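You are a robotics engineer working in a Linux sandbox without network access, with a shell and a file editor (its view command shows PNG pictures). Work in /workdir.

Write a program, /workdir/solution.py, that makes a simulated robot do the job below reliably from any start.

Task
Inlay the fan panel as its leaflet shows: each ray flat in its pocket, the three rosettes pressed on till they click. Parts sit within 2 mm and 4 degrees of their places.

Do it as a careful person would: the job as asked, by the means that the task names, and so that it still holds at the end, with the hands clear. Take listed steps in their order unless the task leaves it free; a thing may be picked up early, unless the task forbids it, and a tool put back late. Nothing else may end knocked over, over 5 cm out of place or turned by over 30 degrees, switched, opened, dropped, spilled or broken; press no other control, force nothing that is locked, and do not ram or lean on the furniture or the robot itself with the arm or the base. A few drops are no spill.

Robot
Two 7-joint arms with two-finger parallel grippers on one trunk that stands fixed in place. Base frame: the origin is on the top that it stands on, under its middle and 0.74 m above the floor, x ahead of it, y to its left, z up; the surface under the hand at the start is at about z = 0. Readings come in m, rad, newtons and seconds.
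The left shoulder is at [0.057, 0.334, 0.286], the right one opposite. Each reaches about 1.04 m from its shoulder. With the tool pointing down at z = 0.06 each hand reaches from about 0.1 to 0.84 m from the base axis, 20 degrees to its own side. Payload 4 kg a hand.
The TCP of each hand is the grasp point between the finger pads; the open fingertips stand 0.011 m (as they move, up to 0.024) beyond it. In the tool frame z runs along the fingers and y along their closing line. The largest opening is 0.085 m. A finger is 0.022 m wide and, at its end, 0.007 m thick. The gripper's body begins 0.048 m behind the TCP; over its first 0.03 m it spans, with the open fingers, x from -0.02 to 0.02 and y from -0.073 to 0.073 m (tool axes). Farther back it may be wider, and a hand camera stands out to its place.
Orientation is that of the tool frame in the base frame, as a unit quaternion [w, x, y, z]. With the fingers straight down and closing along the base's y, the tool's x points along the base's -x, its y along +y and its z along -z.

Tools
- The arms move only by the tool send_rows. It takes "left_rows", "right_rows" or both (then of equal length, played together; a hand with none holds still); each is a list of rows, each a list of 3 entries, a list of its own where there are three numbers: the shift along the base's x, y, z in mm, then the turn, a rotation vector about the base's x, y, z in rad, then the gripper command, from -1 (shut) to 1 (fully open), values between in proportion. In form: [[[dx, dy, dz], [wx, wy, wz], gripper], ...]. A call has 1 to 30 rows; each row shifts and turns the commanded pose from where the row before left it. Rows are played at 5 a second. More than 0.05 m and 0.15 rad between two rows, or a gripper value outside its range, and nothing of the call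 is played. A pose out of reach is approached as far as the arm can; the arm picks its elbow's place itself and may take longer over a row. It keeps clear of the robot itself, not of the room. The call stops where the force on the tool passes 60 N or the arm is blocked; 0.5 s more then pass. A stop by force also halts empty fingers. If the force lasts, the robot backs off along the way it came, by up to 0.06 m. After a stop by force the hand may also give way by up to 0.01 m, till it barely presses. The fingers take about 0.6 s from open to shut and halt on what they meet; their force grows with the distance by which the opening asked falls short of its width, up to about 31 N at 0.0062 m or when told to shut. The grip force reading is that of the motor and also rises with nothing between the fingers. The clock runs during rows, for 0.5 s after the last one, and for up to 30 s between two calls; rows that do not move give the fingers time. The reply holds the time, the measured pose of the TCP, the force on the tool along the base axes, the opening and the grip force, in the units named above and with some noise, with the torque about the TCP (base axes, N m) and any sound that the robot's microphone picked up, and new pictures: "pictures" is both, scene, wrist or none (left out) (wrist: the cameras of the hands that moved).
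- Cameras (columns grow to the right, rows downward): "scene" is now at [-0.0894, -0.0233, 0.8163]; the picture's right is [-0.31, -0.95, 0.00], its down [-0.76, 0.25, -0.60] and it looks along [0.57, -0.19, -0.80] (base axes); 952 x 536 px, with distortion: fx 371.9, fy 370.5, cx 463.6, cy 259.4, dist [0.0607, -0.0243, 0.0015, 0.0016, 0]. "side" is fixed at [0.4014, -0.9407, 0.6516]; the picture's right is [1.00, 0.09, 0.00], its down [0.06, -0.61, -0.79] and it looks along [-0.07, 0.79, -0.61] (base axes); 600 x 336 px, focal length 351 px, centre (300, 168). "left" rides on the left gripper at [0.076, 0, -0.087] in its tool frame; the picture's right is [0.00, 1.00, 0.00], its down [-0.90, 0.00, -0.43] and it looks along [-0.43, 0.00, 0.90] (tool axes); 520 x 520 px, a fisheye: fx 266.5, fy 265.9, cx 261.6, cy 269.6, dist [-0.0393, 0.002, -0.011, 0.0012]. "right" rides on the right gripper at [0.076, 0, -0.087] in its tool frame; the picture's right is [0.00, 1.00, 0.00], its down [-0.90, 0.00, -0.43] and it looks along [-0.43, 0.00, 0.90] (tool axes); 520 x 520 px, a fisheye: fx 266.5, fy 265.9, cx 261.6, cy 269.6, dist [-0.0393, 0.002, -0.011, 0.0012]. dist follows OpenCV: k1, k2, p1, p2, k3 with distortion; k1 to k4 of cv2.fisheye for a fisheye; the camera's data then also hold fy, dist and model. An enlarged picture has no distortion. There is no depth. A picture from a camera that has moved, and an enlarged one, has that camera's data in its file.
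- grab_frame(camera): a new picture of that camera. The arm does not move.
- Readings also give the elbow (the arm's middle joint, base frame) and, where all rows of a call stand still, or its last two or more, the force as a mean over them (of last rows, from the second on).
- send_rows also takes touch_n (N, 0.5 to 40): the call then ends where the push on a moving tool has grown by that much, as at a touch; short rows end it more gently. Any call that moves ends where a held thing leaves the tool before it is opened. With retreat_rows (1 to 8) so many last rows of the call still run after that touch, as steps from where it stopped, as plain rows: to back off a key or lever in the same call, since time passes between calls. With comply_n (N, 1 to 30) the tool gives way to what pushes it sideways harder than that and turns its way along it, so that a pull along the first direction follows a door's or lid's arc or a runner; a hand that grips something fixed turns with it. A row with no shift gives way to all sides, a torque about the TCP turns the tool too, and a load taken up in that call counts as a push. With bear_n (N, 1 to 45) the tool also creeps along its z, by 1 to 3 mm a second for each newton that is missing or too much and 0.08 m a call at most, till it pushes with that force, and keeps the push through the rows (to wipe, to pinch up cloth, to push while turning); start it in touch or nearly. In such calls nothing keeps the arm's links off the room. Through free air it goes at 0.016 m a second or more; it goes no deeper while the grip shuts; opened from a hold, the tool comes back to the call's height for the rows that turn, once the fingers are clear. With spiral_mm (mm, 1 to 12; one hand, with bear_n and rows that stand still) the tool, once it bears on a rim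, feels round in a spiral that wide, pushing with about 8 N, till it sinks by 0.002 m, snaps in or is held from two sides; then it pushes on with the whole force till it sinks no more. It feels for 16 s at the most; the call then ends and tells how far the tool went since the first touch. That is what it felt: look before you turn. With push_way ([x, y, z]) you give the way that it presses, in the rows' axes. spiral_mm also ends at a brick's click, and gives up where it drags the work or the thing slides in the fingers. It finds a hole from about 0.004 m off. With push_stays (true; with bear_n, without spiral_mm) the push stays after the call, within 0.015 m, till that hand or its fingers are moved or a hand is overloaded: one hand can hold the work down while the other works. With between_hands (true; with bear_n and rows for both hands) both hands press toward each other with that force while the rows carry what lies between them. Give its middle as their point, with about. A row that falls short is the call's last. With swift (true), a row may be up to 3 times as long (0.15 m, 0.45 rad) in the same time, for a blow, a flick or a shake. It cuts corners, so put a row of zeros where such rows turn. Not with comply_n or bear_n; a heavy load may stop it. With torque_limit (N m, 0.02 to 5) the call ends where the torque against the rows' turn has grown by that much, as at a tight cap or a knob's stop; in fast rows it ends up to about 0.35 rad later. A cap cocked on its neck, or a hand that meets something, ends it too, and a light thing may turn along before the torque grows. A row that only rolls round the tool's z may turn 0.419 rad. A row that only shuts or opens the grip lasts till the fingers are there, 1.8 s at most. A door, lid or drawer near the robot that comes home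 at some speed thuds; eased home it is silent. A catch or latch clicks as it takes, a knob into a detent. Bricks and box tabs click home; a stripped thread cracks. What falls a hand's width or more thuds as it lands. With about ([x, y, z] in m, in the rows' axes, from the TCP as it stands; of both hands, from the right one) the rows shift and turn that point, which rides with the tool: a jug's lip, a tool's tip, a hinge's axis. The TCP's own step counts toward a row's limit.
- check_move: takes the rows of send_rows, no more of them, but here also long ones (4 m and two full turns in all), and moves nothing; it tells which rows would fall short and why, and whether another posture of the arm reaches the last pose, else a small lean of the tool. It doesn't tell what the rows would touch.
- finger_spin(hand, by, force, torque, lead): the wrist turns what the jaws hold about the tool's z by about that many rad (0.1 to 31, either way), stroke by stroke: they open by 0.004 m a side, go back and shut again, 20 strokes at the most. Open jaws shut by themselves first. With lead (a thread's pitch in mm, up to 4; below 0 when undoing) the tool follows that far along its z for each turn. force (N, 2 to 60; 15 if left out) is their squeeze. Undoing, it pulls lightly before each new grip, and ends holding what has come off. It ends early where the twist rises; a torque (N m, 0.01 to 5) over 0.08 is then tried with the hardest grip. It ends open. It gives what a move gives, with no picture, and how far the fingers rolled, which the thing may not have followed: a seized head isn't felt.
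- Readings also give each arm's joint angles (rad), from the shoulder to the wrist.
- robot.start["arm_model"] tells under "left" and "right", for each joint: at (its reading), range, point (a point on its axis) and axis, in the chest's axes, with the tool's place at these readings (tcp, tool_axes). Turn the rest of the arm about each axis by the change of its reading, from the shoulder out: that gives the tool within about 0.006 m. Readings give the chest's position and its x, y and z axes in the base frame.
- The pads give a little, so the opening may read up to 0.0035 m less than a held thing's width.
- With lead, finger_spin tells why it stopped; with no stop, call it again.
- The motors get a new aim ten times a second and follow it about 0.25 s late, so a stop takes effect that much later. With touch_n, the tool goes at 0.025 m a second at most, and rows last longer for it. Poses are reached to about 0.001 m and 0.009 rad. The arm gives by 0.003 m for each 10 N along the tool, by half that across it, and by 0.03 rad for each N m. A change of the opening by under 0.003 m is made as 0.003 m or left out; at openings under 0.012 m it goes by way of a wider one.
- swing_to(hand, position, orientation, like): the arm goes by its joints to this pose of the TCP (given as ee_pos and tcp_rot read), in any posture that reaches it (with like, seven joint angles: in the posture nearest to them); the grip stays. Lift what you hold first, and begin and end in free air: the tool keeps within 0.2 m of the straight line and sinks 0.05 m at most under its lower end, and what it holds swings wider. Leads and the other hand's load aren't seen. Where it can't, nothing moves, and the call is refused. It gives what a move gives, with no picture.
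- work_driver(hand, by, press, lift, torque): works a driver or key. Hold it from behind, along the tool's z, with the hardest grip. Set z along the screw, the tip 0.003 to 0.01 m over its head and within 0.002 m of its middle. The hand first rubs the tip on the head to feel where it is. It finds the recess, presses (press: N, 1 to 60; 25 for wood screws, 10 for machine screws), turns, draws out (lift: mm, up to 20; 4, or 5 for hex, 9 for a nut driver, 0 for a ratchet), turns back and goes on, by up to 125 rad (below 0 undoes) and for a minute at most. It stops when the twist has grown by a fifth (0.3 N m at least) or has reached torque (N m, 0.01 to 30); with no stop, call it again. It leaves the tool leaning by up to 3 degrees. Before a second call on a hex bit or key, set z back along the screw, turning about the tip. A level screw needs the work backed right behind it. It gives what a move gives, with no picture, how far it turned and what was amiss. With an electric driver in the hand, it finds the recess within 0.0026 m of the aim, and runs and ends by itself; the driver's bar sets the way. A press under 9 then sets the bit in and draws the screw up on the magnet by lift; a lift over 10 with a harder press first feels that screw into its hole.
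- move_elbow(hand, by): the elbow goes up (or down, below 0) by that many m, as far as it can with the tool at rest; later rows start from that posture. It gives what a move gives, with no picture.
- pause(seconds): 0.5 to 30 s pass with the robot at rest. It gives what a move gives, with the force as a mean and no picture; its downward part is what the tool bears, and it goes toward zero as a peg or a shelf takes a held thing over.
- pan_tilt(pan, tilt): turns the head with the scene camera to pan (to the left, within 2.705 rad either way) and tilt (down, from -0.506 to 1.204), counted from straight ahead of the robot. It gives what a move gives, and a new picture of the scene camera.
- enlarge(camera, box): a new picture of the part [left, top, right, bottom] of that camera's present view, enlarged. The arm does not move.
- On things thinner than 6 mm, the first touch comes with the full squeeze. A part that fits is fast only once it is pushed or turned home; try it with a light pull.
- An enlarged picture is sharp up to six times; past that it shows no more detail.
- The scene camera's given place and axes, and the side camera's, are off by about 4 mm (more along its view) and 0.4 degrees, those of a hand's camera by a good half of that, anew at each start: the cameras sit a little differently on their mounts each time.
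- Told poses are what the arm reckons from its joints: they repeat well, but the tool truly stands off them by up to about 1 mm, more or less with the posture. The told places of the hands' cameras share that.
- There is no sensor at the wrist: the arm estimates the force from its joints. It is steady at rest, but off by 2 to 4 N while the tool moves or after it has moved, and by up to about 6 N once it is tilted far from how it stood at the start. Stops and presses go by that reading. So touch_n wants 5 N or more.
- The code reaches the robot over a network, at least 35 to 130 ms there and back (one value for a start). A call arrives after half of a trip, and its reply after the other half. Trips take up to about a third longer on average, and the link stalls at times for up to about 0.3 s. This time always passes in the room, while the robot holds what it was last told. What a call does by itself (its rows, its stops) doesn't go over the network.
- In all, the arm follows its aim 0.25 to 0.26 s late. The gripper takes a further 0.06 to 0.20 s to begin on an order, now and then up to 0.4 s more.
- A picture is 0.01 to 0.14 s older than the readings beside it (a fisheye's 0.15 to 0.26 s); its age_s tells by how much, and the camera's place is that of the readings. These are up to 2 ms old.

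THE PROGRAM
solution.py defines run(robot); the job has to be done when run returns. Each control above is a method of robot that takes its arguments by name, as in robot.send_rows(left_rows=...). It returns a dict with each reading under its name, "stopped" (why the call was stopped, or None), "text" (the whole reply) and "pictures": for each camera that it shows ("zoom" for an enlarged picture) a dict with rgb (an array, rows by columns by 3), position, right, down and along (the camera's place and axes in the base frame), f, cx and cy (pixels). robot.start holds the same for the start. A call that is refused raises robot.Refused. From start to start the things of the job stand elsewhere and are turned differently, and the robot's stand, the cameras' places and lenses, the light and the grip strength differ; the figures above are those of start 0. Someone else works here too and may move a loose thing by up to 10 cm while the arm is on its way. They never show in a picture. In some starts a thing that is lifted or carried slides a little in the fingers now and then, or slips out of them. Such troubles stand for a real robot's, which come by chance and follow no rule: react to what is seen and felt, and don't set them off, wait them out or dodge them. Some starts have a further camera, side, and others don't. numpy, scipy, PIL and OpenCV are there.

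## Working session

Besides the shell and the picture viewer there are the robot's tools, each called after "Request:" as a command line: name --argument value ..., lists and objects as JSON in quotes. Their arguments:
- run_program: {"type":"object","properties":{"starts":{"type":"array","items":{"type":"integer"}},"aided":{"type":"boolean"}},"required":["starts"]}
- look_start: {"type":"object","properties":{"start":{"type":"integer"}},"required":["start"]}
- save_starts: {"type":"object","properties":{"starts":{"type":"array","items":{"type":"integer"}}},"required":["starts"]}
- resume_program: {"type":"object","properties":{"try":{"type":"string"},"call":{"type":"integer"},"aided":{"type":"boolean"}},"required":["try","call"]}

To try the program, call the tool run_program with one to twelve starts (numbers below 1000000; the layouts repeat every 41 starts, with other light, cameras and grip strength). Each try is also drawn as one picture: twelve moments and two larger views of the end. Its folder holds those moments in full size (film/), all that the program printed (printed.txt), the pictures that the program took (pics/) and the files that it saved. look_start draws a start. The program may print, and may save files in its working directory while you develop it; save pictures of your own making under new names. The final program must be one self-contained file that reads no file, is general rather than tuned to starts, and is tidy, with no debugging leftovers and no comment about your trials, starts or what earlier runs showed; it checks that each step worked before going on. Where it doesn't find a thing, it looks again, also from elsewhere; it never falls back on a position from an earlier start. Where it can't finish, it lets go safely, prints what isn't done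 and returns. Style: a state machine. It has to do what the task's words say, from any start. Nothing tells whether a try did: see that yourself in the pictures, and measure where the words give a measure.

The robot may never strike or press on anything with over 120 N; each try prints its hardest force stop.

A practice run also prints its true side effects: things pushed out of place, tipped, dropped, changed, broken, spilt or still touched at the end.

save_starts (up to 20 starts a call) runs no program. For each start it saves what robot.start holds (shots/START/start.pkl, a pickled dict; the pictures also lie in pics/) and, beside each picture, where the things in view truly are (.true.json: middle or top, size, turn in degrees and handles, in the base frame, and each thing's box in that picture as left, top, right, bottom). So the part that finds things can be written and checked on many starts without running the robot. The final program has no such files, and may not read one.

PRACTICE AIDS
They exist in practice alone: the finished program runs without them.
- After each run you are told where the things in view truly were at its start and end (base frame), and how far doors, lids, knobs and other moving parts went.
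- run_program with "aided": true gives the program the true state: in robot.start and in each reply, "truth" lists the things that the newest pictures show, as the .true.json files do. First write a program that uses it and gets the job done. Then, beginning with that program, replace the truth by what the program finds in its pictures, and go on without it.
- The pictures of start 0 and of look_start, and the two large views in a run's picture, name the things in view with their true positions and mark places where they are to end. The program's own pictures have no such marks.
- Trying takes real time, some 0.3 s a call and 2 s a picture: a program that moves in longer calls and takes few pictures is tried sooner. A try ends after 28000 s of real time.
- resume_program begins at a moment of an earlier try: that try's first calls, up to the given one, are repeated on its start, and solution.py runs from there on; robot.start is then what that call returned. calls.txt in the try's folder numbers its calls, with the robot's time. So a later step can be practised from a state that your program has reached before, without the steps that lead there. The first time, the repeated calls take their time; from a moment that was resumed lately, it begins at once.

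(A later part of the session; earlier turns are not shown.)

```bash
cd /workdir && sed -n 520,1000p main.py
```

```text
        return support - np.clip(0.6 * tilt_of(pose) - 0.02, 0, 0.1)

    upright, *tumbled = shape.resting(guess)
    fits = [fitter(upright, np.multiply(spread, (1, 1, 1, 0.01, 0.01, 1)))]
    if fits[0][1] < 0.85 or toppled(guess):
        fits += [fitter(start, spread) for start in [guess] + [upright] * int(toppled(guess)) + tumbled]
    pose, support = max(fits, key=merit)
    return pose, support - 0.1 * toppled(pose)


def matches(mask, valid, outline, angles, cell, border):
    """For each cell, how well the outline set there encloses the mask, and at which of the angles."""
    half = int((norm(outline, axis=1).max() + border) / cell) + 2
    evidence = ((mask - 0.3) * valid).astype(np.float32)
    best, turned = np.full(mask.shape, -1, np.float32), np.zeros(mask.shape)
    for angle in angles:
        corners = put(level(yaw=angle), layers((outline, 0)))[:, :2] / cell + half
        inside = cv2.fillPoly(np.zeros((2 * half + 1,) * 2, np.uint8), [np.rint(corners * 8).astype(np.int32)],
                              1, shift=3)
        distance = cv2.distanceTransform(1 - inside, cv2.DIST_L2, 3) * cell
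        around = (distance > 0) & (distance <= border)
        score = cv2.filter2D(evidence, -1, inside / inside.sum() - around / around.sum(),
                             borderType=cv2.BORDER_CONSTANT)
        turned[score > best] = angle
        best = np.maximum(best, score)
    return best, turned


def fit_panel(view, guess, inlaid=(), spread=(10, 10, 0.1, 0.001, 0.001, 0.1), reaches=(6, 4, 2, 2)):
    """The panel's pose near the guess, and its support."""
    return fit([view], partial(panel_edges, inlaid=inlaid), guess, spread, reaches)


def fan_fits(view, guess, inlaid, *options):
    """Fits of the panel from starts that are whole pockets apart, the best first."""
    return sorted((fit_panel(view, guess @ level(yaw=np.radians(20 * pockets)), inlaid, *options)
                   for pockets in range(-4, 5)), key=lambda fitted: -fitted[1])


def find_panel(view, inlaid):
    """The panel's pose wherever it lies in the view; None unless that tells one pocket from the next."""
    rgb, valid, places = (image[::2, ::2] for image in view.from_above(PANEL_TOP))
    warmth = tones(rgb)[..., 1:].sum(-1)
    wooden = np.clip((warmth - np.percentile(warmth[valid > 0], 15) - 0.2) / 0.15, 0, 1)
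    score, turned = matches(wooden, valid, PANEL_OUTLINE - PANEL_MIDDLE[:2], np.radians(np.arange(0, 360, 4)),
                            2 * CELL, 16)
    cell = np.unravel_index(score.argmax(), score.shape)
    guess = level(*places[cell], turned[cell]) @ frame(np.negative(PANEL_MIDDLE))
    spread = (20, 20, 5, 0.01, 0.01, 0.1)
    near, _ = fit_panel(view, guess, inlaid, spread, (10, 8, 6, 4))
    (pose, support), *others = fan_fits(view, near, inlaid, spread)
    rival = max((rival for other, rival in others if gap(pose, other)[1] > 0.1), default=0.0)
    return pose if support > max(rival + 0.06, 0.75) else None


def find_leaflet(views, oak, panel):
    """The middle of the leaflet's foot, a wide edge beyond the panel that is pale on its far side, or None."""
    kernel = np.zeros((int(LEAFLET_WIDTH / CELL) | 1, 19), np.float32)
    kernel[:, 11:] = 1 / kernel[:, 11:].size
    best, foot = 0.6, None
    for view in views:
        rgb, valid, places = view.from_above(0)
        masks = likeness(rgb, oak)
        pale = (masks["paper"] + masks["lime"] + masks["board"]) * valid
        behind, before = (cv2.filter2D(pale, -1, side, borderType=cv2.BORDER_CONSTANT)
                          for side in (kernel, kernel[:, ::-1].copy()))
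        score = (behind - before) * (places[..., 0] > put(panel, PANEL_MIDDLE)[0])
        cell = np.unravel_index((score - places[..., 0] / 1000).argmax(), score.shape)
        if score[cell] > best:
            best, foot = score[cell], places[cell]
    return foot


def wood_at(view, shape, pose, oak):
    """The wood that the view shows on a part at this pose, or None."""
    seen = tones(view.median(view.rgb, shape.face(pose))) - oak
    misfit, wood = min((unlikeness(seen, look), wood) for wood, looks in WOODS.items() for look in looks)
    return wood if misfit < 12 else None


def amiss(view, place, panel, oak):
    """Whether the view plainly shows the bare panel at a place, or a wood that does not belong there."""
    seen = tones(view.median(view.rgb, place.shape.face(panel @ place.pose))) - oak
    return any(unlikeness(seen, other) + 4 < unlikeness(seen, place.wood) for other in (*WOODS, "oak", "shaded oak"))


def outside(outline, pose, point):
    """How far a point lies outside of an outline at this pose; below 0 within it."""
    x, y, _ = put(inv(pose), point)
    return -cv2.pointPolygonTest(outline.astype(np.float32), (x, y), True)


def find_parts(view, kinds, oak, panel, inlaid):
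    """The loose parts of these (shape, wood) kinds that a wide view shows."""
    rgb, valid, places = view.from_above(BOARD_TOP + 11)
    masks, parts = likeness(rgb, oak), []
    for shape, wood in kinds:
        angles = np.arange(0, 2 * np.pi, np.radians(6)) if shape is RAY else np.arange(4) * np.pi / 2 / shape.petals
        alike = [solid for place in inlaid if place.wood == wood for solid in place.shape.solids(panel @ place.pose)]
        taken = view.pick(view.cover(alike), view.pixels(places).reshape(-1, 2)).reshape(valid.shape)
        mask = sum(masks[look] for look in WOODS[wood])
        score, turned = matches(mask, valid * (1 - taken), shape.outline, angles, CELL, 10)
        for _ in range(8):
            cell = np.unravel_index(score.argmax(), score.shape)
            if score[cell] < 0.4:
                break
            middle, eye = places[cell], view.pose[:3, 3]
            ground = PANEL_TOP if outside(PANEL_OUTLINE, panel, middle) < 0 else BOARD_TOP
            middle = middle + (eye - middle) * (ground - BOARD_TOP) / (eye[2] - middle[2])
            pose, support = either_way_up(partial(fit, [view], shape.edges, reaches=(6, 4, 3, 2, 2)), shape,
                                          level(*middle[:2], ground, turned[cell]), (10, 10, 4, 0.15, 0.1, 0.2))
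            enough = 0.9 - score[cell] / 2 if shape is RAY else 0.7     # a ray's shaded side hardly shows
            if support > enough and wood_at(view, shape, pose, oak) == wood:
                parts.append(Part(shape, wood, pose, support))
            score[norm(places - places[cell], axis=-1) < 28] = -1
    return parts


def fit_part(views, shape, guess, spread):
    """Pose and support of a part near the guess in close views; other tilts are tried if need be."""
    scale = views[0].lens["f"] / put(views[0].inverse, guess[:3, 3])[2]
    reaches = [*np.rint(np.clip(scale * np.array([5, 3.5, 2, 1.2]), 3, 36)), 3, 2, 2]
    best = best_of(fit(views, shape.edges, guess, spread, reaches[first:]) for first in (3, 0))
    for turn in np.kron(np.diag(np.minimum(spread[3:], (0.35, 0.15, 0.15))), [[1], [-1]]):
        if best[1] > 0.85:
            break
        start = guess @ frame((0, 0, 8), turn) @ level(z=-8)
        best = best_of([best, fit(views, shape.edges, start, spread, reaches)])
    return best


# ------------------------------------------------------------------ moving

WRIST = (0, 0, -310)                        # the wrist's centre in the tool's frame
WRIST_RANGE = (252, 718)                    # its distances from the shoulder that the elbow allows
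LANE_X = 330.0                              # out of the shoulders' dead zones, short of the leaflet
LEAFLET_WIDTH, LEAFLET_HEIGHT, LEAFLET_DEPTH, LEAFLET_SLOPE = 420.0, 265.0, 195.0, 0.6
COLUMNS = np.array([(15, 0, 58, 130), (60, 330, 52, 330), (60, -330, 52, 330)])     # x, y, radius, height
HAND_BALLS = np.array([(0, 0, 5, 22), (0, 35, -45, 30), (0, -35, -45, 30), (76, 0, -90, 28),
                       (-58, 0, -100, 28), (45, 0, -155, 50), (0, 0, -150, 48), (0, 0, -230, 48),
                       (0, 0, -310, 58)], float)


def wrists_apart(a, b):
    return norm(put(a, WRIST) - put(b, WRIST))


def clearance(tools, leaflet, load=None):
    """The least room between a hand at these poses, with its load, and the leaflet, wall and robot."""
    balls = HAND_BALLS if load is None else np.vstack([HAND_BALLS, np.c_[load, np.full(len(load), 5)]])
    x, y, z = np.concatenate([put(tool, balls[:, :3]) for tool in tools]).T
    rooms = [np.maximum(np.hypot(x - cx, y - cy) - radius, z - height) for cx, cy, radius, height in COLUMNS]
    if leaflet is not None:
        face = (leaflet[0] + LEAFLET_SLOPE * z - x) / np.hypot(1, LEAFLET_SLOPE)
        rooms.append(np.max([face, np.abs(y - leaflet[1]) - LEAFLET_WIDTH / 2, z - LEAFLET_HEIGHT], 0))
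        rooms.append(leaflet[0] + LEAFLET_DEPTH - x)
    return (np.min(rooms, 0) - np.tile(balls[:, 3], len(tools))).min()


class Hand:
    """One arm with its gripper and camera."""

    def __init__(self, robot, name):
        self.robot, self.name = robot, name
        self.side = 1 if name == "left" else -1
        self.shoulder = np.array([60.0, 330.0 * self.side, 286.0])
        self.camera_error = np.eye(4)
        self.oak = None
        self.parked = False
        self.clicked = False
        self.shunned = []                   # poses that did not serve for the present part
        self.tried = []                     # grips that have had a go at it
        self.grip = 1.0
        self.read(robot.start)
        self.aim = self.pose                # where the rows sent so far lead; the arm scatters about it
        self.lens = robot.start["pictures"].get(name) or robot.grab_frame(camera=name)["pictures"][name]
        self.mount = inv(self.pose) @ camera_pose(self.lens)
        self.first_view = View(self.lens, self)

    def read(self, reply):
        self.reply = reply
        self.clicked |= "snap" in str(reply.get("heard")) or "click" in str(reply.get("heard"))
        w, x, y, z = reply[f"{self.name}_tcp_rot"]
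        self.pose = frame(1000 * np.array(reply[f"{self.name}_ee_pos"]), Rotation.from_quat((x, y, z, w)).as_rotvec())
        self.opening = 1000 * reply[f"{self.name}_grip_width"]
        self.push = reply[f"{self.name}_wrist_force"][2]
        joints, bearing = reply[f"{self.name}_joint angles"], self.bearing(self.pose)
        rough = bearing + self.side * (np.pi - joints[6])
        self.yaw = rough + wrap(self.split(self.pose)[1] - rough)
        self.twisted = abs(joints[0] + self.side * bearing) > 1.2

    @staticmethod
    def split(pose):
        """A tool pose as its lean from straight down (a rotation vector) and its yaw."""
        axis = np.cross((0, 0, -1), pose[:3, 2])
        lean = axis / max(norm(axis), 1e-12) * np.arccos(np.clip(-pose[2, 2], -1, 1))
        return lean, yaw_of(frame(turn=-lean) @ pose @ DOWN)

    def bearing(self, pose):
        """The direction from the shoulder to the wrist, seen from above."""
        x, y, _ = put(pose, WRIST) - self.shoulder
        return np.arctan2(y, x)

    def winding(self, pose):
        """The yaw by which to reach a pose, and how far that winds the wrist from mid-range."""
        middle = self.bearing(pose) + np.pi * self.side
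        wound = wrap(self.split(pose)[1] - middle)
        return middle + wound, abs(wound)

    def reaches(self, pose):
        return WRIST_RANGE[0] < norm(put(pose, WRIST) - self.shoulder) < WRIST_RANGE[1]

    def tries_at(self, pick):
        return sum(np.less(gap(pick, other), (12, 0.2)).all() for other in self.tried)

    def path(self, start, yaw, goals, step, swing=0.13):
        """Poses from the start through the goals, no more than step and swing apart, and the last yaw."""
        poses = []
        for goal in goals:
            (lean, _), (goal_lean, goal_yaw) = self.split(start), self.split(goal)
            shift, turn = goal[:3, 3] - start[:3, 3], wrap(goal_yaw - yaw)
            if abs(turn) > 0.35 or norm(shift[:2]) > 100:
                turn = self.winding(goal)[0] - yaw
            count = int(max(norm(shift) / step, (abs(turn) + norm(goal_lean - lean)) / swing)) + 1
            poses += [frame(start[:3, 3] + share * shift, lean + share * (goal_lean - lean))
                      @ level(yaw=yaw + share * turn) @ DOWN for share in np.arange(1, count + 1) / count]
            start, yaw = goal, yaw + turn
        return poses, yaw

    def route(self, start, yaw, goal, leaflet, load=None):
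        """Goals that lead to a pose: straight, or by way of the free lane where that has more room."""
        def in_lane(pose):
            return level(x=LANE_X - pose[0, 3]) @ pose

        def merit(goals):
            poses = self.path(start, yaw, goals, 30, 0.25)[0]
            return min(clearance(poses, leaflet, load), 20) - 10 * sum(not self.reaches(pose) for pose in poses)

        return max(([goal], [in_lane(start), goal], [in_lane(goal), goal], [in_lane(start), in_lane(goal), goal]),
                   key=lambda goals: merit(goals) - len(goals))

    def rows(self, poses):
        return [[(after[:3, 3] - before[:3, 3]).tolist(), turn_of(after @ inv(before)).tolist(), self.grip]
                for before, after in zip([self.aim] + poses, poses)]

    def can_follow(self, goals):
        rows = self.rows(self.path(self.aim, self.yaw, goals, 400, 0.8)[0])
        try:
            return "fall short" not in self.robot.check_move(**{f"{self.name}_rows": rows})["text"]
        except self.robot.Refused:
            return False

    def send(self, poses, **options):
        """Play one row to each pose; tells whether all were played to their end."""
        self.parked = False
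        self.read(self.robot.send_rows(**{f"{self.name}_rows": self.rows(poses)}, **options))
        played = self.reply["stopped"] is None and "out of reach" not in self.reply["text"]
        self.aim = blend(poses[-1], self.pose, 0.35) if played and "bear_n" not in options else self.pose
        return played

    def move(self, *goals, step=35, **options):
        """Go through the goals and come to rest; tells whether the hand arrived."""
        poses = self.path(self.aim, self.yaw, goals, step)[0] + [goals[-1]]
        legs = np.array_split(poses, len(poses) // 28 + 1)
        return all(self.send(list(leg), **options) for leg in legs) and gap(self.pose, goals[-1])[0] < 6

    def feel(self, goal, force, near=0.0):
        """Go toward the goal till something is touched; tells whether the hand came so near to it.

        The force reading is rough, so a touch farther off counts only if it is felt again on the same spot.
        """
        for _ in range(4):
            before = self.pose
            self.move(goal, step=4, touch_n=force)
            if gap(self.pose, goal)[0] < near or gap(self.pose, before)[0] < 1:
                break
        return gap(self.pose, goal)[0] < near

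    def swing(self, pose):
        """Go to a pose by the joints, into the plain posture with the elbow up and a little outward."""
        x, y, z, w = Rotation.from_matrix(pose[:3, :3]).as_quat()
        bearing, yaw = self.bearing(pose), self.winding(pose)[0]
        like = [-self.side * bearing - 0.4, 0.4, -0.5, 1.5, 0, 1.3, np.pi - self.side * (yaw - bearing)]
        self.read(self.robot.swing_to(hand=self.name, position=(pose[:3, 3] / 1000).tolist(),
                                      orientation=[w, x, y, z], like=like))
        self.aim = self.pose

    def open_to(self, opening):
        self.grip = float(np.clip(opening / 42.5 - 1, -1, 1))
        self.send([self.aim] * 3)

    def bear(self, force, **options):
        """Push down with this force, and keep pushing."""
        self.send([self.aim] * 5, bear_n=force, push_way=[0, 0, -1], **options)

    def ease(self):
        """Take back the push till the hand barely presses."""
        depth = self.pose[2, 3]
        for _ in range(5):
            if self.push < 3 or self.pose[2, 3] > depth + 0.7:
                break
            self.send([raised(self.aim, 0.28 * self.push)] * 3)
            self.aim = self.pose

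    def wide_view(self):
        return View(self.robot.grab_frame(camera=self.name)["pictures"][self.name], self)

    def close_view(self, shape, pose, margin):
        """An enlarged view of a part at this pose."""
        rim = shape.outline * (1 + margin / norm(shape.outline, axis=1, keepdims=True))
        points = put(pose, layers((rim, 0), (rim * 0.8, PART_HEIGHT)))
        pixels = project(self.lens, put(inv(self.pose @ self.mount @ self.camera_error), points))
        size = np.array(self.lens["rgb"].shape[1::-1])
        low = np.clip(pixels.min(0), 0, size - 60)
        high = np.clip(pixels.max(0), low + 50, size - 1)
        reply = self.robot.enlarge(camera=self.name, box=[int(value) for value in (*low, *high)])
        return View(reply["pictures"]["zoom"], self)


def calibrate(sightings):
    """The camera's error on its mount, and the panel's pose, from (told camera pose, panel in camera) pairs.

    The third value is the largest disagreement that is left between the sightings.
    """
    marks = layers((circle(0, 60, 110, 6), PANEL_TOP))
    first = sightings[0][0] @ sightings[0][1]

    def unpack(values):
        return frame(values[:3], values[3:6]), level(*values[6:8], 0, values[8])

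    def misfit(values):
        error, panel = unpack(values)
        return np.concatenate([(put(told @ error @ seen, marks) - put(panel, marks)).ravel()
                               for told, seen in sightings] + [values[:6] * (0.6, 0.6, 0.3, 350, 350, 350)])

    solved = least_squares(misfit, np.r_[np.zeros(6), first[:2, 3], yaw_of(first)], x_scale="jac")
    return *unpack(solved.x), np.abs(solved.fun[:-6]).max()


# ------------------------------------------------------------------ the job

HOVER = 45.0                                # over a grip, for looking
CARRY_Z = 62.0                              # a carried part's underside clears all that is inlaid
LOOK_Z, PARK_Z, SEARCH_Z = 240.0, 260.0, 300.0
MOST_RETRIES, MOST_ATTEMPTS, MOST_STEPS, MOST_COST = 3, 18, 1200, 100.0
LYING = (15, 15, 6, 0.3, 0.2, 0.3)          # how far a fit may move a part that lies loose
HELD = (6, 6, 4, 0.15, 0.15, 0.15)          # a rosette between the fingers
HELD_RAY = (6, 6, 4, 0.002, 0.004, 0.15)    # a ray, whose flat sides keep it from rolling
SLIPPED_RAY = (6, 6, 4, 0.002, 0.15, 0.15)  # and one that has pitched in the fingers


class Stuck(Exception):
    """The job can't go on."""


@dataclass(eq=False)
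class Plan:
    hand: Hand
    part: Part
    place: Place
    grip: np.ndarray        # the tool in the part's frame
    cost: float
    petal: int = 0          # which of the place's poses the part is to take
    rest: object = None     # for a toppled part, the tool's pose that lays it down upright
    retries: int = 0        # how often the part has been brought to its place anew in this grip

    @property
    def pick(self):
        return self.part.pose @ self.grip

    @property
    def held(self):
        """The part's pose while it is in the fingers."""
        return self.hand.pose @ inv(self.grip)

    def home(self, panel):
        return self.place.poses(panel)[self.petal]

    def touch(self, panel):
        """The tool's pose with its shut fingertips on the middle of the part at home."""
        return self.home(panel) @ tips_at(self.grip, 0, PART_HEIGHT)

    def ends(self, panel):
        """The tool's poses at the end of the move."""
        return [self.home(panel) @ self.grip, self.touch(panel)] if self.rest is None else [self.rest]


class Job:
    """The state machine: each state is a method that returns the next one, or None at the end."""

    def __init__(self, robot):
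        self.robot = robot
        self.hands = [Hand(robot, "right"), Hand(robot, "left")]
        self.places = leaflet_places()
        self.panel = None
        self.leaflet = None
        self.loose = []
        self.beds = []                      # where parts have lain, so that there is room for one
        self.plan = None
        self.holding = False
        self.searches = 0

    def run(self):
        state = self.find_panel
        try:
            for _ in range(MOST_STEPS):
                state = state()
                if state is None:
                    break
        except (Stuck, self.robot.Refused) as reason:
            print(f"Stopping: {reason}")
        self.let_go()
        missing = [place.name for place in self.places if not place.filled]
        print("Not done: " + ", ".join(missing) if missing else "The fan panel is inlaid.")

    # ---- helpers

    def travel(self, hand, goal, load=None):
        """Bring a hand to a pose, never lower on the way than at the higher end."""
        top = max(hand.pose[2, 3], goal[2, 3]) if load is not None else max(min(hand.pose[2, 3], 130), goal[2, 3], 105)
        return hand.move(*self.way(hand, hand.pose, hand.yaw, goal, min(top, 130), load))

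    def way(self, hand, start, yaw, goal, floor, load=None):
        """Goals from a start to a pose that cross the table with the TCP at the floor's height or over.

        A load tilts while a leaning hand turns, so the way is raised by as much as its end would dip.
        """
        distance, angle = gap(start, goal)
        if distance < 25 and angle < 0.3:
            return [goal]
        up, over = (raised(pose, max(floor - pose[2, 3], 0)) for pose in (start, goal))
        across, dip = hand.route(up, yaw, over, self.leaflet, load), 0.0
        if load is not None:
            dip = CARRY_Z - min(put(pose, load)[:, 2].min() for pose in hand.path(up, yaw, across, 400)[0])
        goals = [raised(pose, max(dip, 0)) for pose in [up] + across] + [goal]
        return [pose for before, pose in zip([start] + goals, goals) if max(gap(before, pose)) > 0.01]

    def look_pose(self, hand, x, y, z=LOOK_Z, yaw=0.0):
        """A pose from which the hand's camera looks down on (x, y), or as near to that as it reaches."""
        least = hand.side * hand.bearing(level(x, y) @ DOWN) + 0.5
        pose = level(x, y, z, hand.side * max(hand.side * yaw, least)) @ level(x=10) @ DOWN
        for _ in range(40):
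            if hand.reaches(pose):
                break
            outward = (put(pose, WRIST) - hand.shoulder) * (1, 1, 0)
            pose = frame(outward / norm(outward) * (10 if norm(outward) < 400 else -10)) @ pose
        return pose

    def park(self, hand):
        """Take a hand out of the way, and set its arm right."""
        if hand.parked:
            return
        goal = level(400, 570 * hand.side, PARK_Z, np.clip(hand.yaw * hand.side, 1.3, 5.5) * hand.side) @ DOWN
        if not self.travel(hand, goal):
            hand.move(raised(hand.pose, PARK_Z - hand.pose[2, 3]))
        with suppress(self.robot.Refused):
            hand.swing(goal)
        hand.parked = True

    def make_way_for(self, hand):
        for other in self.hands:
            if other is not hand:
                self.park(other)

    def inlaid(self):
        return [place for place in self.places if place.filled]

    def sight_panel(self, hand, in_the_way):
        """The panel's pose as the hand sees it past these solids, or None if it has gone from its place."""
        view = hand.wide_view()
        view.hide(in_the_way)
        panel, support = fit_panel(view, level(*self.panel[:2, 3], 0, yaw_of(self.panel)), self.inlaid())
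        return panel if support > 0.7 else None

    def search_panel(self, hands):
        """Look for the panel from one place after another; gives the view that shows it."""
        for hand in hands:
            spots = [None] + [(x, y * hand.side) for y in (50, 220) for x in (330, 450)]
            for spot in spots:
                if spot is not None:
                    self.make_way_for(hand)
```

```bash
cd /workdir && sed -n 1000,1500p main.py
```

```text
                    self.make_way_for(hand)
                    self.travel(hand, self.look_pose(hand, *spot, SEARCH_Z, 0.4 * hand.side))
                view = hand.wide_view()
                view.hide(self.plan.part.shape.solids(self.plan.held) if self.holding else [])
                panel = find_panel(view, self.inlaid())
                if panel is not None:
                    self.panel = panel
                    return view
        raise Stuck("the panel is not to be seen")

    def wanted(self):
        """The empty places of the leaflet's present step."""
        empty = [place for place in self.places if not place.filled]
        return [place for place in empty if place.step == min(other.step for other in empty)]

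    def note_parts(self, hand):
        """Add what the hand's camera shows now to the loose parts."""
        kinds = {(place.shape, place.wood): None for place in self.places if not place.filled}
        for part in find_parts(hand.wide_view(), kinds, hand.oak, self.panel, self.inlaid()):
            middle = part.pose[:3, 3]
            if any(place.filled and place.shape is part.shape and place.miss(self.panel, part.pose)[0] < 15
                   for place in self.places):
                continue
            same = [other for other in self.loose if norm(other.pose[:2, 3] - middle[:2]) < 22]
            if all(part.support > other.support for other in same):
                self.loose = [other for other in self.loose if other not in same] + [part]

    def strain(self, hand, pose):
        """The cost of a tool pose low over the work: infinite out of reach, high in a tight spot."""
        if not (hand.reaches(pose) and hand.reaches(raised(pose, HOVER))):
            return np.inf
        wrist = put(pose, WRIST)
        crossing = np.clip(-hand.side * wrist[1] / 100 - 1.5, 0, 1) * (7 + 0.25 * max(290 - wrist[0], 0))
        stretch = 0.5 * max(norm(wrist - hand.shoulder) - 690, 0)
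        return (60 * max(hand.winding(pose)[1] - 2.5, 0) ** 2 + 1.5 * max(15 - clearance([pose], self.leaflet), 0)
                + crossing + stretch + 25 * sum(wrists_apart(pose, other) < 70 for other in hand.shunned))

    def averted(self, tool):
        """How far the hand's camera stands away from the panel's middle: 0 on its side, 2 opposite."""
        x, y, _ = put(inv(tool) @ self.panel, PANEL_MIDDLE)
        return 1 - x / np.hypot(x, y)

    def plans(self, parts, places):
        """The ways to bring one of the parts to one of the places, the easiest first.

        A way costs more each time it is tried, so that the part gets seen and taken from another side.
        It also costs what it leaves for the other parts and places; a part on the panel goes first.
        """
        plans, least = [], np.full((len(parts), len(places)), 3 * MOST_COST)
        for hand, (row, part) in product(self.hands, enumerate(parts)):
            for lean, grip in part.shape.grips():
                pick = part.pose @ grip
                cost = self.strain(hand, pick) + abs(lean) + 0.5 * max(-lean, 0)
                cost += 0.3 * abs(hand.winding(pick)[0] - hand.yaw) + 5 * hand.tries_at(pick)
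                for column, place in enumerate(places) if cost < MOST_COST else ():
                    for petal, home in enumerate(place.poses(self.panel)):
                        turn = abs(hand.winding(home @ grip)[0] - hand.winding(pick)[0])
                        total = cost + self.strain(hand, home @ grip) + turn + 2.5 * self.averted(home @ grip)
                        if total < MOST_COST:
                            plans.append(Plan(hand, part, place, grip, total, petal))
                            least[row, column] = min(least[row, column], total)
        for plan in plans:
            rest = np.delete(np.delete(least, parts.index(plan.part), 0), places.index(plan.place), 1)
            plan.cost = 1.05 * plan.cost + rest[linear_sum_assignment(rest)].sum()
        stray = [part for part in parts if outside(PANEL_OUTLINE, self.panel, part.pose[:3, 3]) < 15]
        return sorted(plans, key=lambda plan: (plan.part not in stray, plan.cost))

    def turnovers(self, parts, place):
        """The ways to set one of the toppled parts upright where there is room for it, the easiest first."""
        plans = []
        for part in parts:
            others = [(PANEL_OUTLINE, self.panel)] + [(other.shape.outline, other.pose)
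                                                      for other in self.loose if other is not part]
            spots = layers(*[(part.shape.outline * share, 0) for share in (0.3, 0.65, 1)])
            for bed in self.beds + [next(part.shape.resting(part.pose))]:
                room = min(outside(*other, spot) for other in others for spot in put(bed, spots))
                for hand, (lean, pick, rest) in product(self.hands, part.pinches(bed)):
                    cost = self.strain(hand, pick) + self.strain(hand, rest) + abs(lean) + 2 * np.clip(15 - room, 0, 25)
                    if cost < MOST_COST:
                        plans.append(Plan(hand, part, place, inv(part.pose) @ pick, cost, rest=rest))
        return sorted(plans, key=lambda plan: plan.cost)

    def next_plan(self, parts, places):
        """The plan to follow for these parts and places, or None."""
        return self.first_workable(self.turnovers([part for part in parts if toppled(part.pose)], places[0])
                                   + self.plans([part for part in parts if not toppled(part.pose)], places))

    def stations(self, plan):
        """The poses from which to measure a part: over its grip, and first from beside it if it is a ray."""
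        over = plan.pick @ level(z=-HOVER)
        beside = min((frame(sign * 55 * over[:3, 1] * (1, 1, 0) + (0, 0, 15)) @ over for sign in (1, -1)),
                     key=partial(self.strain, plan.hand))
        return [beside, over] if plan.part.shape is RAY and self.strain(plan.hand, beside) < MOST_COST else [over]

    def first_workable(self, plans):
        """The first plan whose whole way the arm can follow, or None."""
        refused = []
        for plan in plans:
            hand, (end, *after) = plan.hand, plan.ends(self.panel)
            if any(other is hand and min(wrists_apart(pose, plan.pick), wrists_apart(pose, end)) < 25
                   for other, pose in refused):
                continue
            self.make_way_for(hand)
            stations = self.stations(plan)
            fetch = self.way(hand, hand.pose, hand.yaw, stations[0], 105) + stations[1:] + [plan.pick]
            yaw = hand.path(hand.pose, hand.yaw, fetch, 400, 0.8)[1]
            bring = self.way(hand, plan.pick, yaw, end, CARRY_Z + plan.grip[2, 3], self.load(plan))
            if hand.can_follow(fetch + bring + after):
                return plan
            refused.append((hand, end if hand.can_follow(fetch) else plan.pick))
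            if len(refused) == 40:
                break
        return None

    @staticmethod
    def load(plan):
        """The held part's outline in the tool's frame."""
        return put(inv(plan.grip), layers((plan.part.shape.outline, 5)))

    def sight_held(self):
        """The pose of the part between the fingers, or None if it is not there."""
        plan = self.plan
        hand, shape = plan.hand, plan.part.shape
        if hand.opening < 8:
            return None
        view = hand.close_view(shape, plan.held, 7)
        pose, support = fit_part([view], shape, plan.held, HELD_RAY if shape is RAY else HELD)
        if shape is RAY and support < 0.8:
            slipped = fit_part([view], shape, plan.held, SLIPPED_RAY)
            if slipped[1] > support + 0.1:
                pose, support = slipped
        return pose if support > 0.55 else None

    def measure_grip(self):
        """Note how the part sits in the fingers; tells whether it is still there."""
        pose = self.sight_held()
        if pose is not None:
            self.plan.grip = inv(pose) @ self.plan.hand.pose
        return pose is not None

    def count_attempt(self):
        plan = self.plan
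        plan.hand.tried.append(plan.pick)
        plan.place.attempts += 1
        if plan.place.attempts > MOST_ATTEMPTS:
            raise Stuck(f"the {plan.place.name} won't go home")

    def reach_in(self):
        """Bring the open fingers to the grip; tells whether nothing was in their way."""
        hand, pick = self.plan.hand, self.plan.pick
        hand.move(pick @ level(z=-30), pick @ level(z=-15), step=15)
        return hand.feel(pick, 8, near=3)

    def release(self, height=HOVER):
        """Open the fingers just clear of the handle and rise."""
        hand = self.plan.hand
        hand.open_to(max(hand.opening, self.plan.part.shape.width) + 7)
        self.holding = False
        hand.move(raised(hand.pose, 16), raised(hand.pose, height), step=12)

    def set_down(self):
        """Put the held part back where it lay."""
        plan = self.plan
        hand = plan.hand
        hand.move(raised(hand.pose, 2 * CARRY_Z - plan.held[2, 3]), step=12)
        self.travel(hand, raised(plan.pick, 2 * CARRY_Z - plan.part.pose[2, 3]), self.load(plan))
        hand.feel(raised(hand.pose, -max(plan.held[2, 3], 0)), 6)
        plan.part.pose = plan.held
        self.release()

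    def look_over(self, hand, point):
        self.travel(hand, self.look_pose(hand, *point[:2], yaw=hand.yaw))

    def let_go(self):
        if self.holding:
            self.set_down()
        for hand in self.hands:
            self.park(hand)

    # ---- states

    def find_panel(self):
        self.search_panel(self.hands)
        return self.calibrate_cameras

    def calibrate_cameras(self):
        """Each hand sights the panel from three sides, which tells how its camera sits on its mount."""
        for hand in self.hands:
            self.make_way_for(hand)
            for _ in range(3):
                x, y, _ = put(self.panel, PANEL_MIDDLE)
                views, sightings = [], []
                for aside, z, yaw in ((0, LOOK_Z, 0.4), (110, 170, 1.6), (0, LOOK_Z, 3.1)):
                    if not self.travel(hand, self.look_pose(hand, x, y + aside * hand.side, z, yaw * hand.side)):
                        self.park(hand)
                        break
                    views.append(hand.wide_view())
                    spread, reaches = (20, 20, 8, 0.02, 0.02, 0.1), (8, 6, 4, 2, 2)
                    panel, support = fan_fits(views[-1], self.panel, (), spread, reaches)[0]
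                    if support < 0.75:
                        self.search_panel([hand])
                        break
                    sightings.append((views[-1].told, views[-1].inverse @ panel))
                else:
                    error, panel, misfit = calibrate(sightings)
                    if misfit < 2.5:
                        break
            else:
                raise Stuck(f"the {hand.name} camera's views of the panel disagree")
            hand.camera_error, self.panel = error, panel
            border = put(panel, layers((inset(PANEL_OUTLINE[:61], 7)[2:-2], PANEL_TOP)))
            hand.oak = views[0].median(tones(views[0].rgb), border)
            if self.leaflet is None:
                self.leaflet = find_leaflet([hand.first_view] + views, hand.oak, panel)
        return self.survey

    def survey(self):
        """Look over both sides of the panel, and over the panel itself if that is not enough."""
        self.searches += 1
        if self.searches > 4:
            raise Stuck(f"no part for the {self.wanted()[0].name} is in sight and in reach")
        self.loose = []
        _, middle, _ = put(self.panel, PANEL_MIDDLE)
        for hand in sorted(self.hands, key=lambda hand: hand.parked):
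            self.make_way_for(hand)
            hand.open_to(85)
            spots = [(300, 360), (460, 360)]
            if self.searches > 1:
                spots = [(330, 60), (470, 130), (480, 440), (300, 480), (250, 250)]
            for x, aside in spots:
                yaw = hand.side * (0.3 if self.searches < 3 else 1.2 * (self.searches - 2))
                self.travel(hand, self.look_pose(hand, x, middle + aside * hand.side, yaw=yaw))
                self.note_parts(hand)
        return self.choose

    def choose(self):
        """Pick the part, place, hand and grip for the next move of the leaflet's present step."""
        places = self.wanted()
        if not places:
            return None
        for hand in self.hands:
            if hand.twisted:
                self.park(hand)
        parts = [part for part in self.loose if (part.shape, part.wood) == (places[0].shape, places[0].wood)]
        self.plan = self.next_plan(parts, places)
        return self.survey if self.plan is None else self.approach

    def approach(self):
        """Measure the part from close by, till hand and part agree."""
        self.count_attempt()
        for _ in range(3):
            plan = self.plan
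            hand, part = plan.hand, plan.part
            hand.grip = (part.shape.width + 18) / 42.5 - 1
            views, pose = [], part.pose
            for station in self.stations(plan):
                if not self.travel(hand, station):
                    hand.shunned += [station, plan.pick]
                    self.park(hand)
                    return self.choose
                view = hand.close_view(part.shape, pose, 14)
                found, support = either_way_up(partial(fit_part, views + [view], part.shape), part.shape, pose, LYING)
                if support > 0.55:
                    views, pose = views + [view], found
            if view not in views or wood_at(view, part.shape, pose, hand.oak) != part.wood:
                return self.look_around
            distance, angle = gap(part.pose, pose)
            part.pose, part.missed = pose, part.missed and distance < 8
            if (distance < 12 and angle < 0.25 and self.strain(hand, plan.pick) < MOST_COST
                    and hand.can_follow([plan.pick @ level(z=-30), plan.pick])):
                return self.turn_over if plan.rest is not None else self.tip if part.missed else self.grasp
            self.plan = self.next_plan([part], [plan.place])
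            if self.plan is None:
                self.loose.remove(part)
                return self.choose
        return self.choose

    def look_around(self):
        """The part is not where it was thought to be: look over that neighbourhood again."""
        hand, part = self.plan.hand, self.plan.part
        self.loose = [other for other in self.loose if other is not part]
        hand.grip = 1.0
        self.look_over(hand, part.pose[:3, 3])
        self.note_parts(hand)
        return self.choose

    def turn_over(self):
        """Pinch the toppled part by its raised rim, and lean it on its other rim to fall flat."""
        plan = self.plan
        hand = plan.hand
        hand.open_to(plan.part.shape.wall + 19)
        self.reach_in()
        hand.open_to(0)
        hand.move(raised(hand.pose, CARRY_Z), step=10)
        if hand.opening < 1.5:
            return self.look_around
        self.travel(hand, raised(plan.rest, CARRY_Z), self.load(plan))
        hand.move(raised(hand.pose, 20 - CARRY_Z), step=12)
        hand.feel(raised(hand.pose, -30), 6)
        plan.part.pose = plan.held
        hand.open_to(hand.opening + 8)
        hand.move(hand.pose @ level(z=-HOVER), step=6)
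        return self.look_around

    def tip(self):
        """Stroke down over the rim of a part that offered no handle: that tips it if it balances upside down."""
        hand, pick = self.plan.hand, self.plan.pick
        over = raised(pick @ level(y=self.plan.part.shape.half_width - 15), 8)
        hand.grip = -1.0
        hand.move(raised(over, 15), over, step=8)
        hand.move(raised(over @ level(y=26), -19), step=4, touch_n=10)
        hand.move(raised(hand.pose, HOVER), step=12)
        return self.look_around

    def grasp(self):
        plan = self.plan
        hand, part = plan.hand, plan.part
        self.holding = self.reach_in()
        if self.holding:
            hand.open_to(0)
        part.missed = not self.holding or abs(hand.opening - part.shape.width) > 4
        if not part.missed and self.measure_grip():
            self.beds.append(next(part.shape.resting(part.pose)))
            return self.carry
        self.release()
        return self.approach if part.missed else self.choose

    def carry(self):
        """Bring the part over its place."""
        plan = self.plan
        hand, home = plan.hand, plan.home(self.panel)
        goal = raised(home, CARRY_Z - home[2, 3]) @ plan.grip
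        arrived = self.travel(hand, goal, self.load(plan))
        if not self.measure_grip():
            return self.lost
        return self.align if arrived else self.put_back

    def lost(self):
        """The part has left the fingers, or can't be made out in them."""
        if self.plan.hand.opening > 8:
            self.set_down()
        self.plan.part.pose = self.plan.held
        self.holding = False
        return self.look_around

    def align(self):
        """Measure the panel from over the place, bring the part just over it, and see that nothing shifted."""
        plan = self.plan
        hand, shape = plan.hand, plan.part.shape
        panel = self.sight_panel(hand, shape.solids(plan.held))
        if panel is None:
            return self.refind_panel
        self.panel = panel
        home = plan.home(panel)
        if shape.apart(plan.held, home) > 6:
            return self.retry
        goal = raised(home, shape.entry + 4)
        hand.move(raised(goal, 8) @ plan.grip, goal @ plan.grip, step=12)
        seen = self.sight_held()
        if seen is None:
            return self.retry
        panel = self.sight_panel(hand, shape.solids(plan.held))
        slipped = shape.apart(plan.held, seen) > 1.2 or gap(plan.held, seen)[1] > 0.06
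        if slipped or panel is None or shape.apart(plan.home(panel), home) > 4:
            return self.retry
        return self.lay_in if shape is RAY else self.press_on

    def refind_panel(self):
        hand = self.plan.hand
        hand.move(raised(hand.pose, 100))
        self.search_panel([hand])
        return self.retry

    def lower(self, force, slack):
        """Lower the held part to its home, feeling round if it lands on a rim; tells whether it went in."""
        plan = self.plan
        hand, goal = plan.hand, plan.home(self.panel) @ plan.grip
        hand.move(raised(goal, plan.part.shape.entry + 2), step=4)
        hand.move(raised(goal, -0.5), step=3, touch_n=force)
        for options in ({}, {"spiral_mm": 3}):
            if hand.pose[2, 3] - goal[2, 3] > slack:
                hand.bear(force, **options)
        hand.ease()
        return hand.pose[2, 3] - goal[2, 3] < slack

    def lay_in(self):
        """Lower the ray onto the floor of its pocket."""
        if not self.lower(10, 3.5):
            return self.retry
        self.release(24)
        return self.press_flat

    def press_flat(self):
        """Press on the ray's ridge with the shut fingers; its height tells whether the ray lies flat."""
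        plan = self.plan
        hand, touch = plan.hand, plan.touch(self.panel)
        plan.part.pose = plan.home(self.panel)
        hand.grip = -1.0
        hand.move(raised(touch, 12))
        hand.feel(raised(touch, -5), 6, near=6.7)
        plan.place.filled = abs(hand.pose[2, 3] - touch[2, 3]) < 1.7
        hand.move(raised(touch, 30))
        return self.tick_off

    def press_on(self):
        """Set the rosette on its peg and press till it clicks."""
        hand = self.plan.hand
        hand.clicked = False
        if not self.lower(10, 5):
            return self.retry
        for force in (14, 18, 22, 26, 30, 36, 44):
            if not hand.clicked:
                hand.bear(force)
        hand.ease()
        if not hand.clicked:
            return self.retry
        self.release()
        return self.check

    def retry(self):
        """Rise and come to the place anew, unless this grip has had its tries."""
        self.count_attempt()
        plan = self.plan
        plan.retries += 1
        plan.hand.move(raised(plan.hand.pose, max(CARRY_Z - plan.held[2, 3], 0)), step=10)
        return self.carry if plan.retries <= MOST_RETRIES else self.put_back

    def put_back(self):
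        """Put the part back, to be taken anew, and look at the panel and for anything that lies on it."""
        plan = self.plan
        hand = plan.hand
        hand.shunned.append(plan.home(self.panel) @ plan.grip)
        self.set_down()
        self.look_over(hand, put(self.panel, PANEL_MIDDLE))
        self.search_panel([hand])
        self.note_parts(hand)
        return self.choose

    def check(self):
        """See whether the rosette that was let go sits true on its peg."""
        plan = self.plan
        hand, part, place = plan.hand, plan.part, plan.place
        place.filled, part.pose = True, plan.home(self.panel)
        panel = self.sight_panel(hand, part.shape.solids(part.pose))
        pose, support = fit_part([hand.close_view(part.shape, part.pose, 8)], part.shape, part.pose, HELD)
        if panel is not None and support > 0.55:
            self.panel, part.pose = panel, pose
            if abs(yaw_of(inv(plan.home(panel)) @ pose)) > np.radians(1.5) and place.attempts < MOST_ATTEMPTS:
                return self.true_up
        return self.tick_off

    def true_up(self):
        """Take the rosette by its boss again and turn it on its peg; it lags, so look and turn on."""
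        plan = self.plan
        hand, home = plan.hand, plan.home(self.panel)
        plan.place.attempts += 3
        turned = home @ level(yaw=yaw_of(inv(home) @ plan.part.pose)) @ plan.grip
        hand.move(raised(turned, 16), turned, step=8)
        hand.open_to(0)
        for _ in range(6):
            pose = self.sight_held()
            if pose is None or abs(yaw_of(inv(pose) @ home)) < np.radians(0.7):
                break
            peg = level(*pose[:3, 3])
            hand.move(peg @ level(yaw=yaw_of(inv(pose) @ home)) @ inv(peg) @ hand.aim)
            plan.grip = inv(home) @ hand.pose
        self.release()
        return self.check

    def tick_off(self):
        place = self.plan.place
        if not place.filled:
            return self.choose
        self.loose.remove(self.plan.part)
        self.searches = 0
        for hand in self.hands:
            hand.shunned, hand.tried = [], []
        step_done = all(other.filled for other in self.places if other.step == place.step)
        return self.inspect if step_done and place.shape is RAY else self.choose

    def inspect(self):
        """After a step with rays, see from above that each pocket so far holds the wood that belongs there."""
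        hand = self.plan.hand
        self.look_over(hand, put(self.panel, PANEL_MIDDLE))
        view = self.search_panel([hand])
        wrong = [place for place in self.inlaid() if amiss(view, place, self.panel, hand.oak)]
        for place in wrong:
            place.filled = False
        if wrong:
            self.note_parts(hand)
        return self.choose


def run(robot):
    Job(robot).run()
```

```bash
cd /workdir && grep -n -A70 -m1 "25[0-9]" runs/048_start127/dev.txt | head -5; wc -l runs/048_start127/dev.txt; grep -n "refind\|put_back" runs/048_start127/dev.txt; cat dev/wrap.py | head -135
```

```text
10:      fan [251.9, 56.7, -0.4, 0.2, 0.1, -87.3] [0.99, 0.87, 0.82]
11-      fan [250.0, 60.3, 0.0, 0.3, -0.1, -87.3] [0.96, 0.8, 0.8]
12-    calib [ 2.76  1.24  0.47 -0.02 -0.01  0.11] [248.4, 57.8, 0.0, 0.0, 0.0, -87.5] 0.96
13-[52 c18] survey leaflet [471.8  47.    0. ]
14-    #7 parts [('wr', 424, 340, 0.94), ('wr', 304, 340, 0.98), ('lr', 243, 339, 0.99), ('lr', 366, 339, 0.72), ('cr', 183, 339, 0.97), ('ws', 294, 460, 0.99), ('ws', 180, 447, 0.93)]
471 runs/048_start127/dev.txt
306:[391 c264] refind_panel 
324:[402 c277] refind_panel 
328:[406 c280] put_back 


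# ---- development only
import pickle as _pk, time as _tm, traceback as _tb
_LOG=[]; _STATE=['']
import builtins as _b
def print(*a,**k):
    with open('dev.txt','a') as f: _b.print(*a,file=f)
    if str(a[0]).startswith(('Stopping','Not done','The ','Traceback')): _b.print(*a)
def _draw(view,edges,pose,label):
    im=view.rgb.copy(); im[view.clear==0]=(im[view.clear==0]*0.8).astype(np.uint8)+np.array([0,0,40],np.uint8)
    if pose is not None:
        s=edges(view,pose); at=view.pixels(put(pose,s['point'] if s.dtype.names else s)); ok=view.pick(view.clear,at)>0
        for u,v in at[ok]: cv2.circle(im,(int(u*8),int(v*8)),6,(0,255,0),-1,cv2.LINE_AA,3)
    cv2.putText(im,label,(5,20),0,0.6,(255,255,0),2)
    return im
def _note(kind,view,edges,guess,pose,support):
    n=len(_LOG); cv2.imwrite(f'fit_{n:03d}_{_STATE[0]}.jpg',_draw(view,edges,pose,f'{n} {_STATE[0]} {kind} {support:.2f}')[...,::-1],[1,88])
    lens={k:v for k,v in view.lens.items() if k!='rgb'}
    _LOG.append(dict(kind=kind,state=_STATE[0],png=cv2.imencode('.png',view.rgb)[1],clear=cv2.imencode('.png',view.clear)[1],lens=lens,cam=view.pose,guess=guess,pose=pose,support=support,hand=view._hand))
    return n
_vi=View.__init__
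def _vinit(s,picture,hand):
    _vi(s,picture,hand); s._hand=dict(name=hand.name,pose=hand.pose.copy(),opening=hand.opening,error=hand.camera_error,oak=hand.oak,truth=hand.reply.get('truth'))
View.__init__=_vinit
def _six(p): return np.r_[p[:3,3],np.degrees(turn_of(p))].round(1).tolist()
_fp=fit_part
def fit_part(views,shape,guess,spread):
    pose,sup=_fp(views,shape,guess,spread); view=views[-1]
    tr=[t for t in view._hand['truth'] or [] if shape.name in t['name'] and norm(1000*np.array(t['centre'])-put(pose,(0,0,11.5)))<15]
    if tr: print('        truth-est',(1000*np.array(tr[0]['centre'])-put(pose,(0,0,11.5))).round(1),'yaw',tr[0]['yaw'],'tilt',tr[0]['tilt'])
    n=_note(shape.name,view,shape.edges,guess,pose,sup)
    print(f'    #{n} {shape.name} sup {sup:.2f} moved',_six(inv(guess)@pose),'at',pose[:3,3].round(1),'yaw %.1f tilt %.1f'%(np.degrees(yaw_of(pose)),np.degrees(tilt_of(pose))),'w %.1f'%view._hand['opening'])
    return pose,sup
_fl=fit_panel
_quiet=[False]
def fit_panel(view,guess,inlaid=(),*a,**k):
    pose,sup=_fl(view,guess,inlaid,*a,**k)
    if _quiet[0]: return pose,sup
    n=_note('panel',view,partial(panel_edges,inlaid=inlaid),guess,pose,sup); _LOG[-1]['inlaid']=[p.name for p in inlaid]
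    print(f'    #{n} panel sup {sup:.2f}',_six(pose))
    return pose,sup
_fnd=find_panel
def find_panel(view,inlaid):
    _quiet[0]=True; pose=_fnd(view,inlaid); _quiet[0]=False
    n=_note('findpanel',view,partial(panel_edges,inlaid=inlaid),None,pose,0); print(f'    #{n} find panel',None if pose is None else _six(pose))
    return pose
_mv=Hand.move
def _move(s,*goals,**k):
    ok=_mv(s,*goals,**k)
    if not ok or _STATE[0] in('lay_in','press_on','press_flat'): print('      move',ok,(s.pose-goals[-1])[:3,3].round(1),np.degrees(turn_of(s.pose@inv(goals[-1]))).round(1), '' if ok else ('to',goals[-1][:3,3].round(),s.reply[s.name+'_joint angles']))
    return ok
Hand.move=_move
_fps=find_parts
def find_parts(view,kinds,oak,*a):
    parts=_fps(view,kinds,oak,*a)
    n=_note('wide',view,lambda v,p:np.vstack([np.zeros((1,3))]+[put(q.pose,q.shape.edges(v,q.pose)['point']) for q in parts]),None,np.eye(4),0)
    print(f'    #{n} parts',[(q.wood[0]+q.shape.name[0],*q.pose[:2,3].round().astype(int).tolist(),round(float(q.support),2)) for q in parts])
    return parts
_wa=wood_at
def wood_at(view,shape,pose,oak):
    w=_wa(view,shape,pose,oak)
    if view.lens.get('model')!='fisheye':
        spots=np.vstack([layers((shape.outline*share,10)) for share in (0.2,0.35,0.5,0.65,0.8)]); px=view.pixels(put(pose,spots))
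        c,r=np.rint(px[view.pick(view.clear,px)>0]).astype(int).T
        if len(c): print('      tone',w,(tones(np.median(view.rgb[r,c],0))-oak).round(2))
    return w
_ff=fan_fits
def fan_fits(view,guess,inlaid,*o):
    q=_quiet[0]; _quiet[0]=True; fits=_ff(view,guess,inlaid,*o); _quiet[0]=q
    if not q: n=_note('panel',view,partial(panel_edges,inlaid=inlaid),guess,*fits[0]); _LOG[-1]['inlaid']=[]
    print('      fan',_six(fits[0][0]),[round(float(f[1]),2) for f in fits[:3]]); return fits
_am=amiss
def amiss(view,place,panel,oak):
    seen=tones(view.median(view.rgb,place.shape.face(panel@place.pose)))-oak; a=_am(view,place,panel,oak)
    print('      amiss',a,place.name,'%.1f'%(unlikeness(seen,place.wood)-min(unlikeness(seen,o) for o in (*WOODS,'oak','shaded oak') if o!=place.wood))); return a
_cal=calibrate
def calibrate(s):
    e,p,m=_cal(s); print('    calib',np.r_[e[:3,3],np.degrees(turn_of(e))].round(2),_six(p),round(m,2)); return e,p,m
_send=Hand.send
def _snd(s,rows,**k):
    ok=_send(s,rows,**k); r=s.reply
    if not ok or k or r.get('heard') or 'out of reach' in r['text']: print('    send',s.name[0],k,'->',r['stopped'] and r['stopped'][:110],s.pose[:3,3].round(1),'F',np.round(r[s.name+'_wrist_force'],1),{a:b for a,b in r.items() if 'sound' in a or 'heard' in a})
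    if 'out of reach' in r['text'] or 'spiral_mm' in k: print('     ',[x for x in r['text'].split(chr(10)) if not x.startswith(('left_','right_','chest','head','t:','truth'))])
    return ok
Hand.send=_snd
def _wrap(name):
    f=getattr(Job,name)
    def g(s,*a,**k):
        _STATE[0]=name; p=s.plan
        if _CALLS[0] not in _SNAP:
            buf=_io.BytesIO(); _P(buf).dump({k:v for k,v in s.__dict__.items() if not callable(v)}); _SNAP[_CALLS[0]]=(name,buf.getvalue())
        print(f'[{max(h.reply["t"] for h in s.hands):.0f} c{_CALLS[0]}] {name}',(f'{p.hand.name} {p.place.name} cost {p.cost:.0f} from {p.part.pose[:3,3].round()} lean {np.degrees(norm(Hand.split(p.pick)[0])):.0f}' if name=='approach' else f'leaflet {s.leaflet}' if name=='survey' else ''),flush=True)
        return f(s,*a,**k)
    g.__name__=name; setattr(Job,name,g)
import inspect as _in
_src=None
for _n in list(Job.__dict__)[list(Job.__dict__).index('find_panel'):]:
    if callable(Job.__dict__[_n]) and not _n.startswith('_') and _n!='lower': _wrap(_n)
import io as _io
_CALLS=[0]; _SNAP={}; _RESUME=None; _probe=None
class _Counted:
    def __init__(s,robot): s._r=robot; s.start=robot.start; s.Refused=robot.Refused
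    def __getattr__(s,name):
        f=getattr(s._r,name)
        def g(**k):
            r=f(**k); _CALLS[0]+=1; return r
        return g
class _P(_pk.Pickler):
    def persistent_id(s,o):
        if isinstance(o,Shape): return ('shape',o.name)
        if isinstance(o,View): return ('view',0)
        if isinstance(o,_Counted): return ('robot',0)
        if isinstance(o,type) and o in (Hand,Part,Place,Plan): return ('class',o.__name__)
        if isinstance(o,np.ndarray) and o.ndim==3: return ('img',o.shape)
class _U(_pk.Unpickler):
    def persistent_load(s,p):
        return {'shape':lambda n:{x.name:x for x in (RAY,LARGE,SMALL)}[n],'robot':lambda n:s.robot,'view':lambda n:None,'class':lambda n:globals()[n],'img':lambda n:np.zeros(n,np.uint8)}[p[0]](p[1])
def run(robot):
    robot=_Counted(robot)
    try:
        if _RESUME:
            name,data=_pk.load(open(f'/workdir/runs/{_RESUME[0]}/snaps.pkl','rb'))[_RESUME[1]]; _CALLS[0]=_RESUME[1]
            u=_U(_io.BytesIO(data)); u.robot=robot; job=Job.__new__(Job); job.__dict__.update(u.load()); job.robot=robot; job.find_panel=getattr(job,name)
        else: job=Job(robot)
        if _probe: _probe(job)
        else: job.run()
        print('PANEL',_six(job.panel))
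    except Exception: print(_tb.format_exc())
    finally: _pk.dump(_LOG,open('log.pkl','wb')); _pk.dump(_SNAP,open('snaps.pkl','wb'))
```

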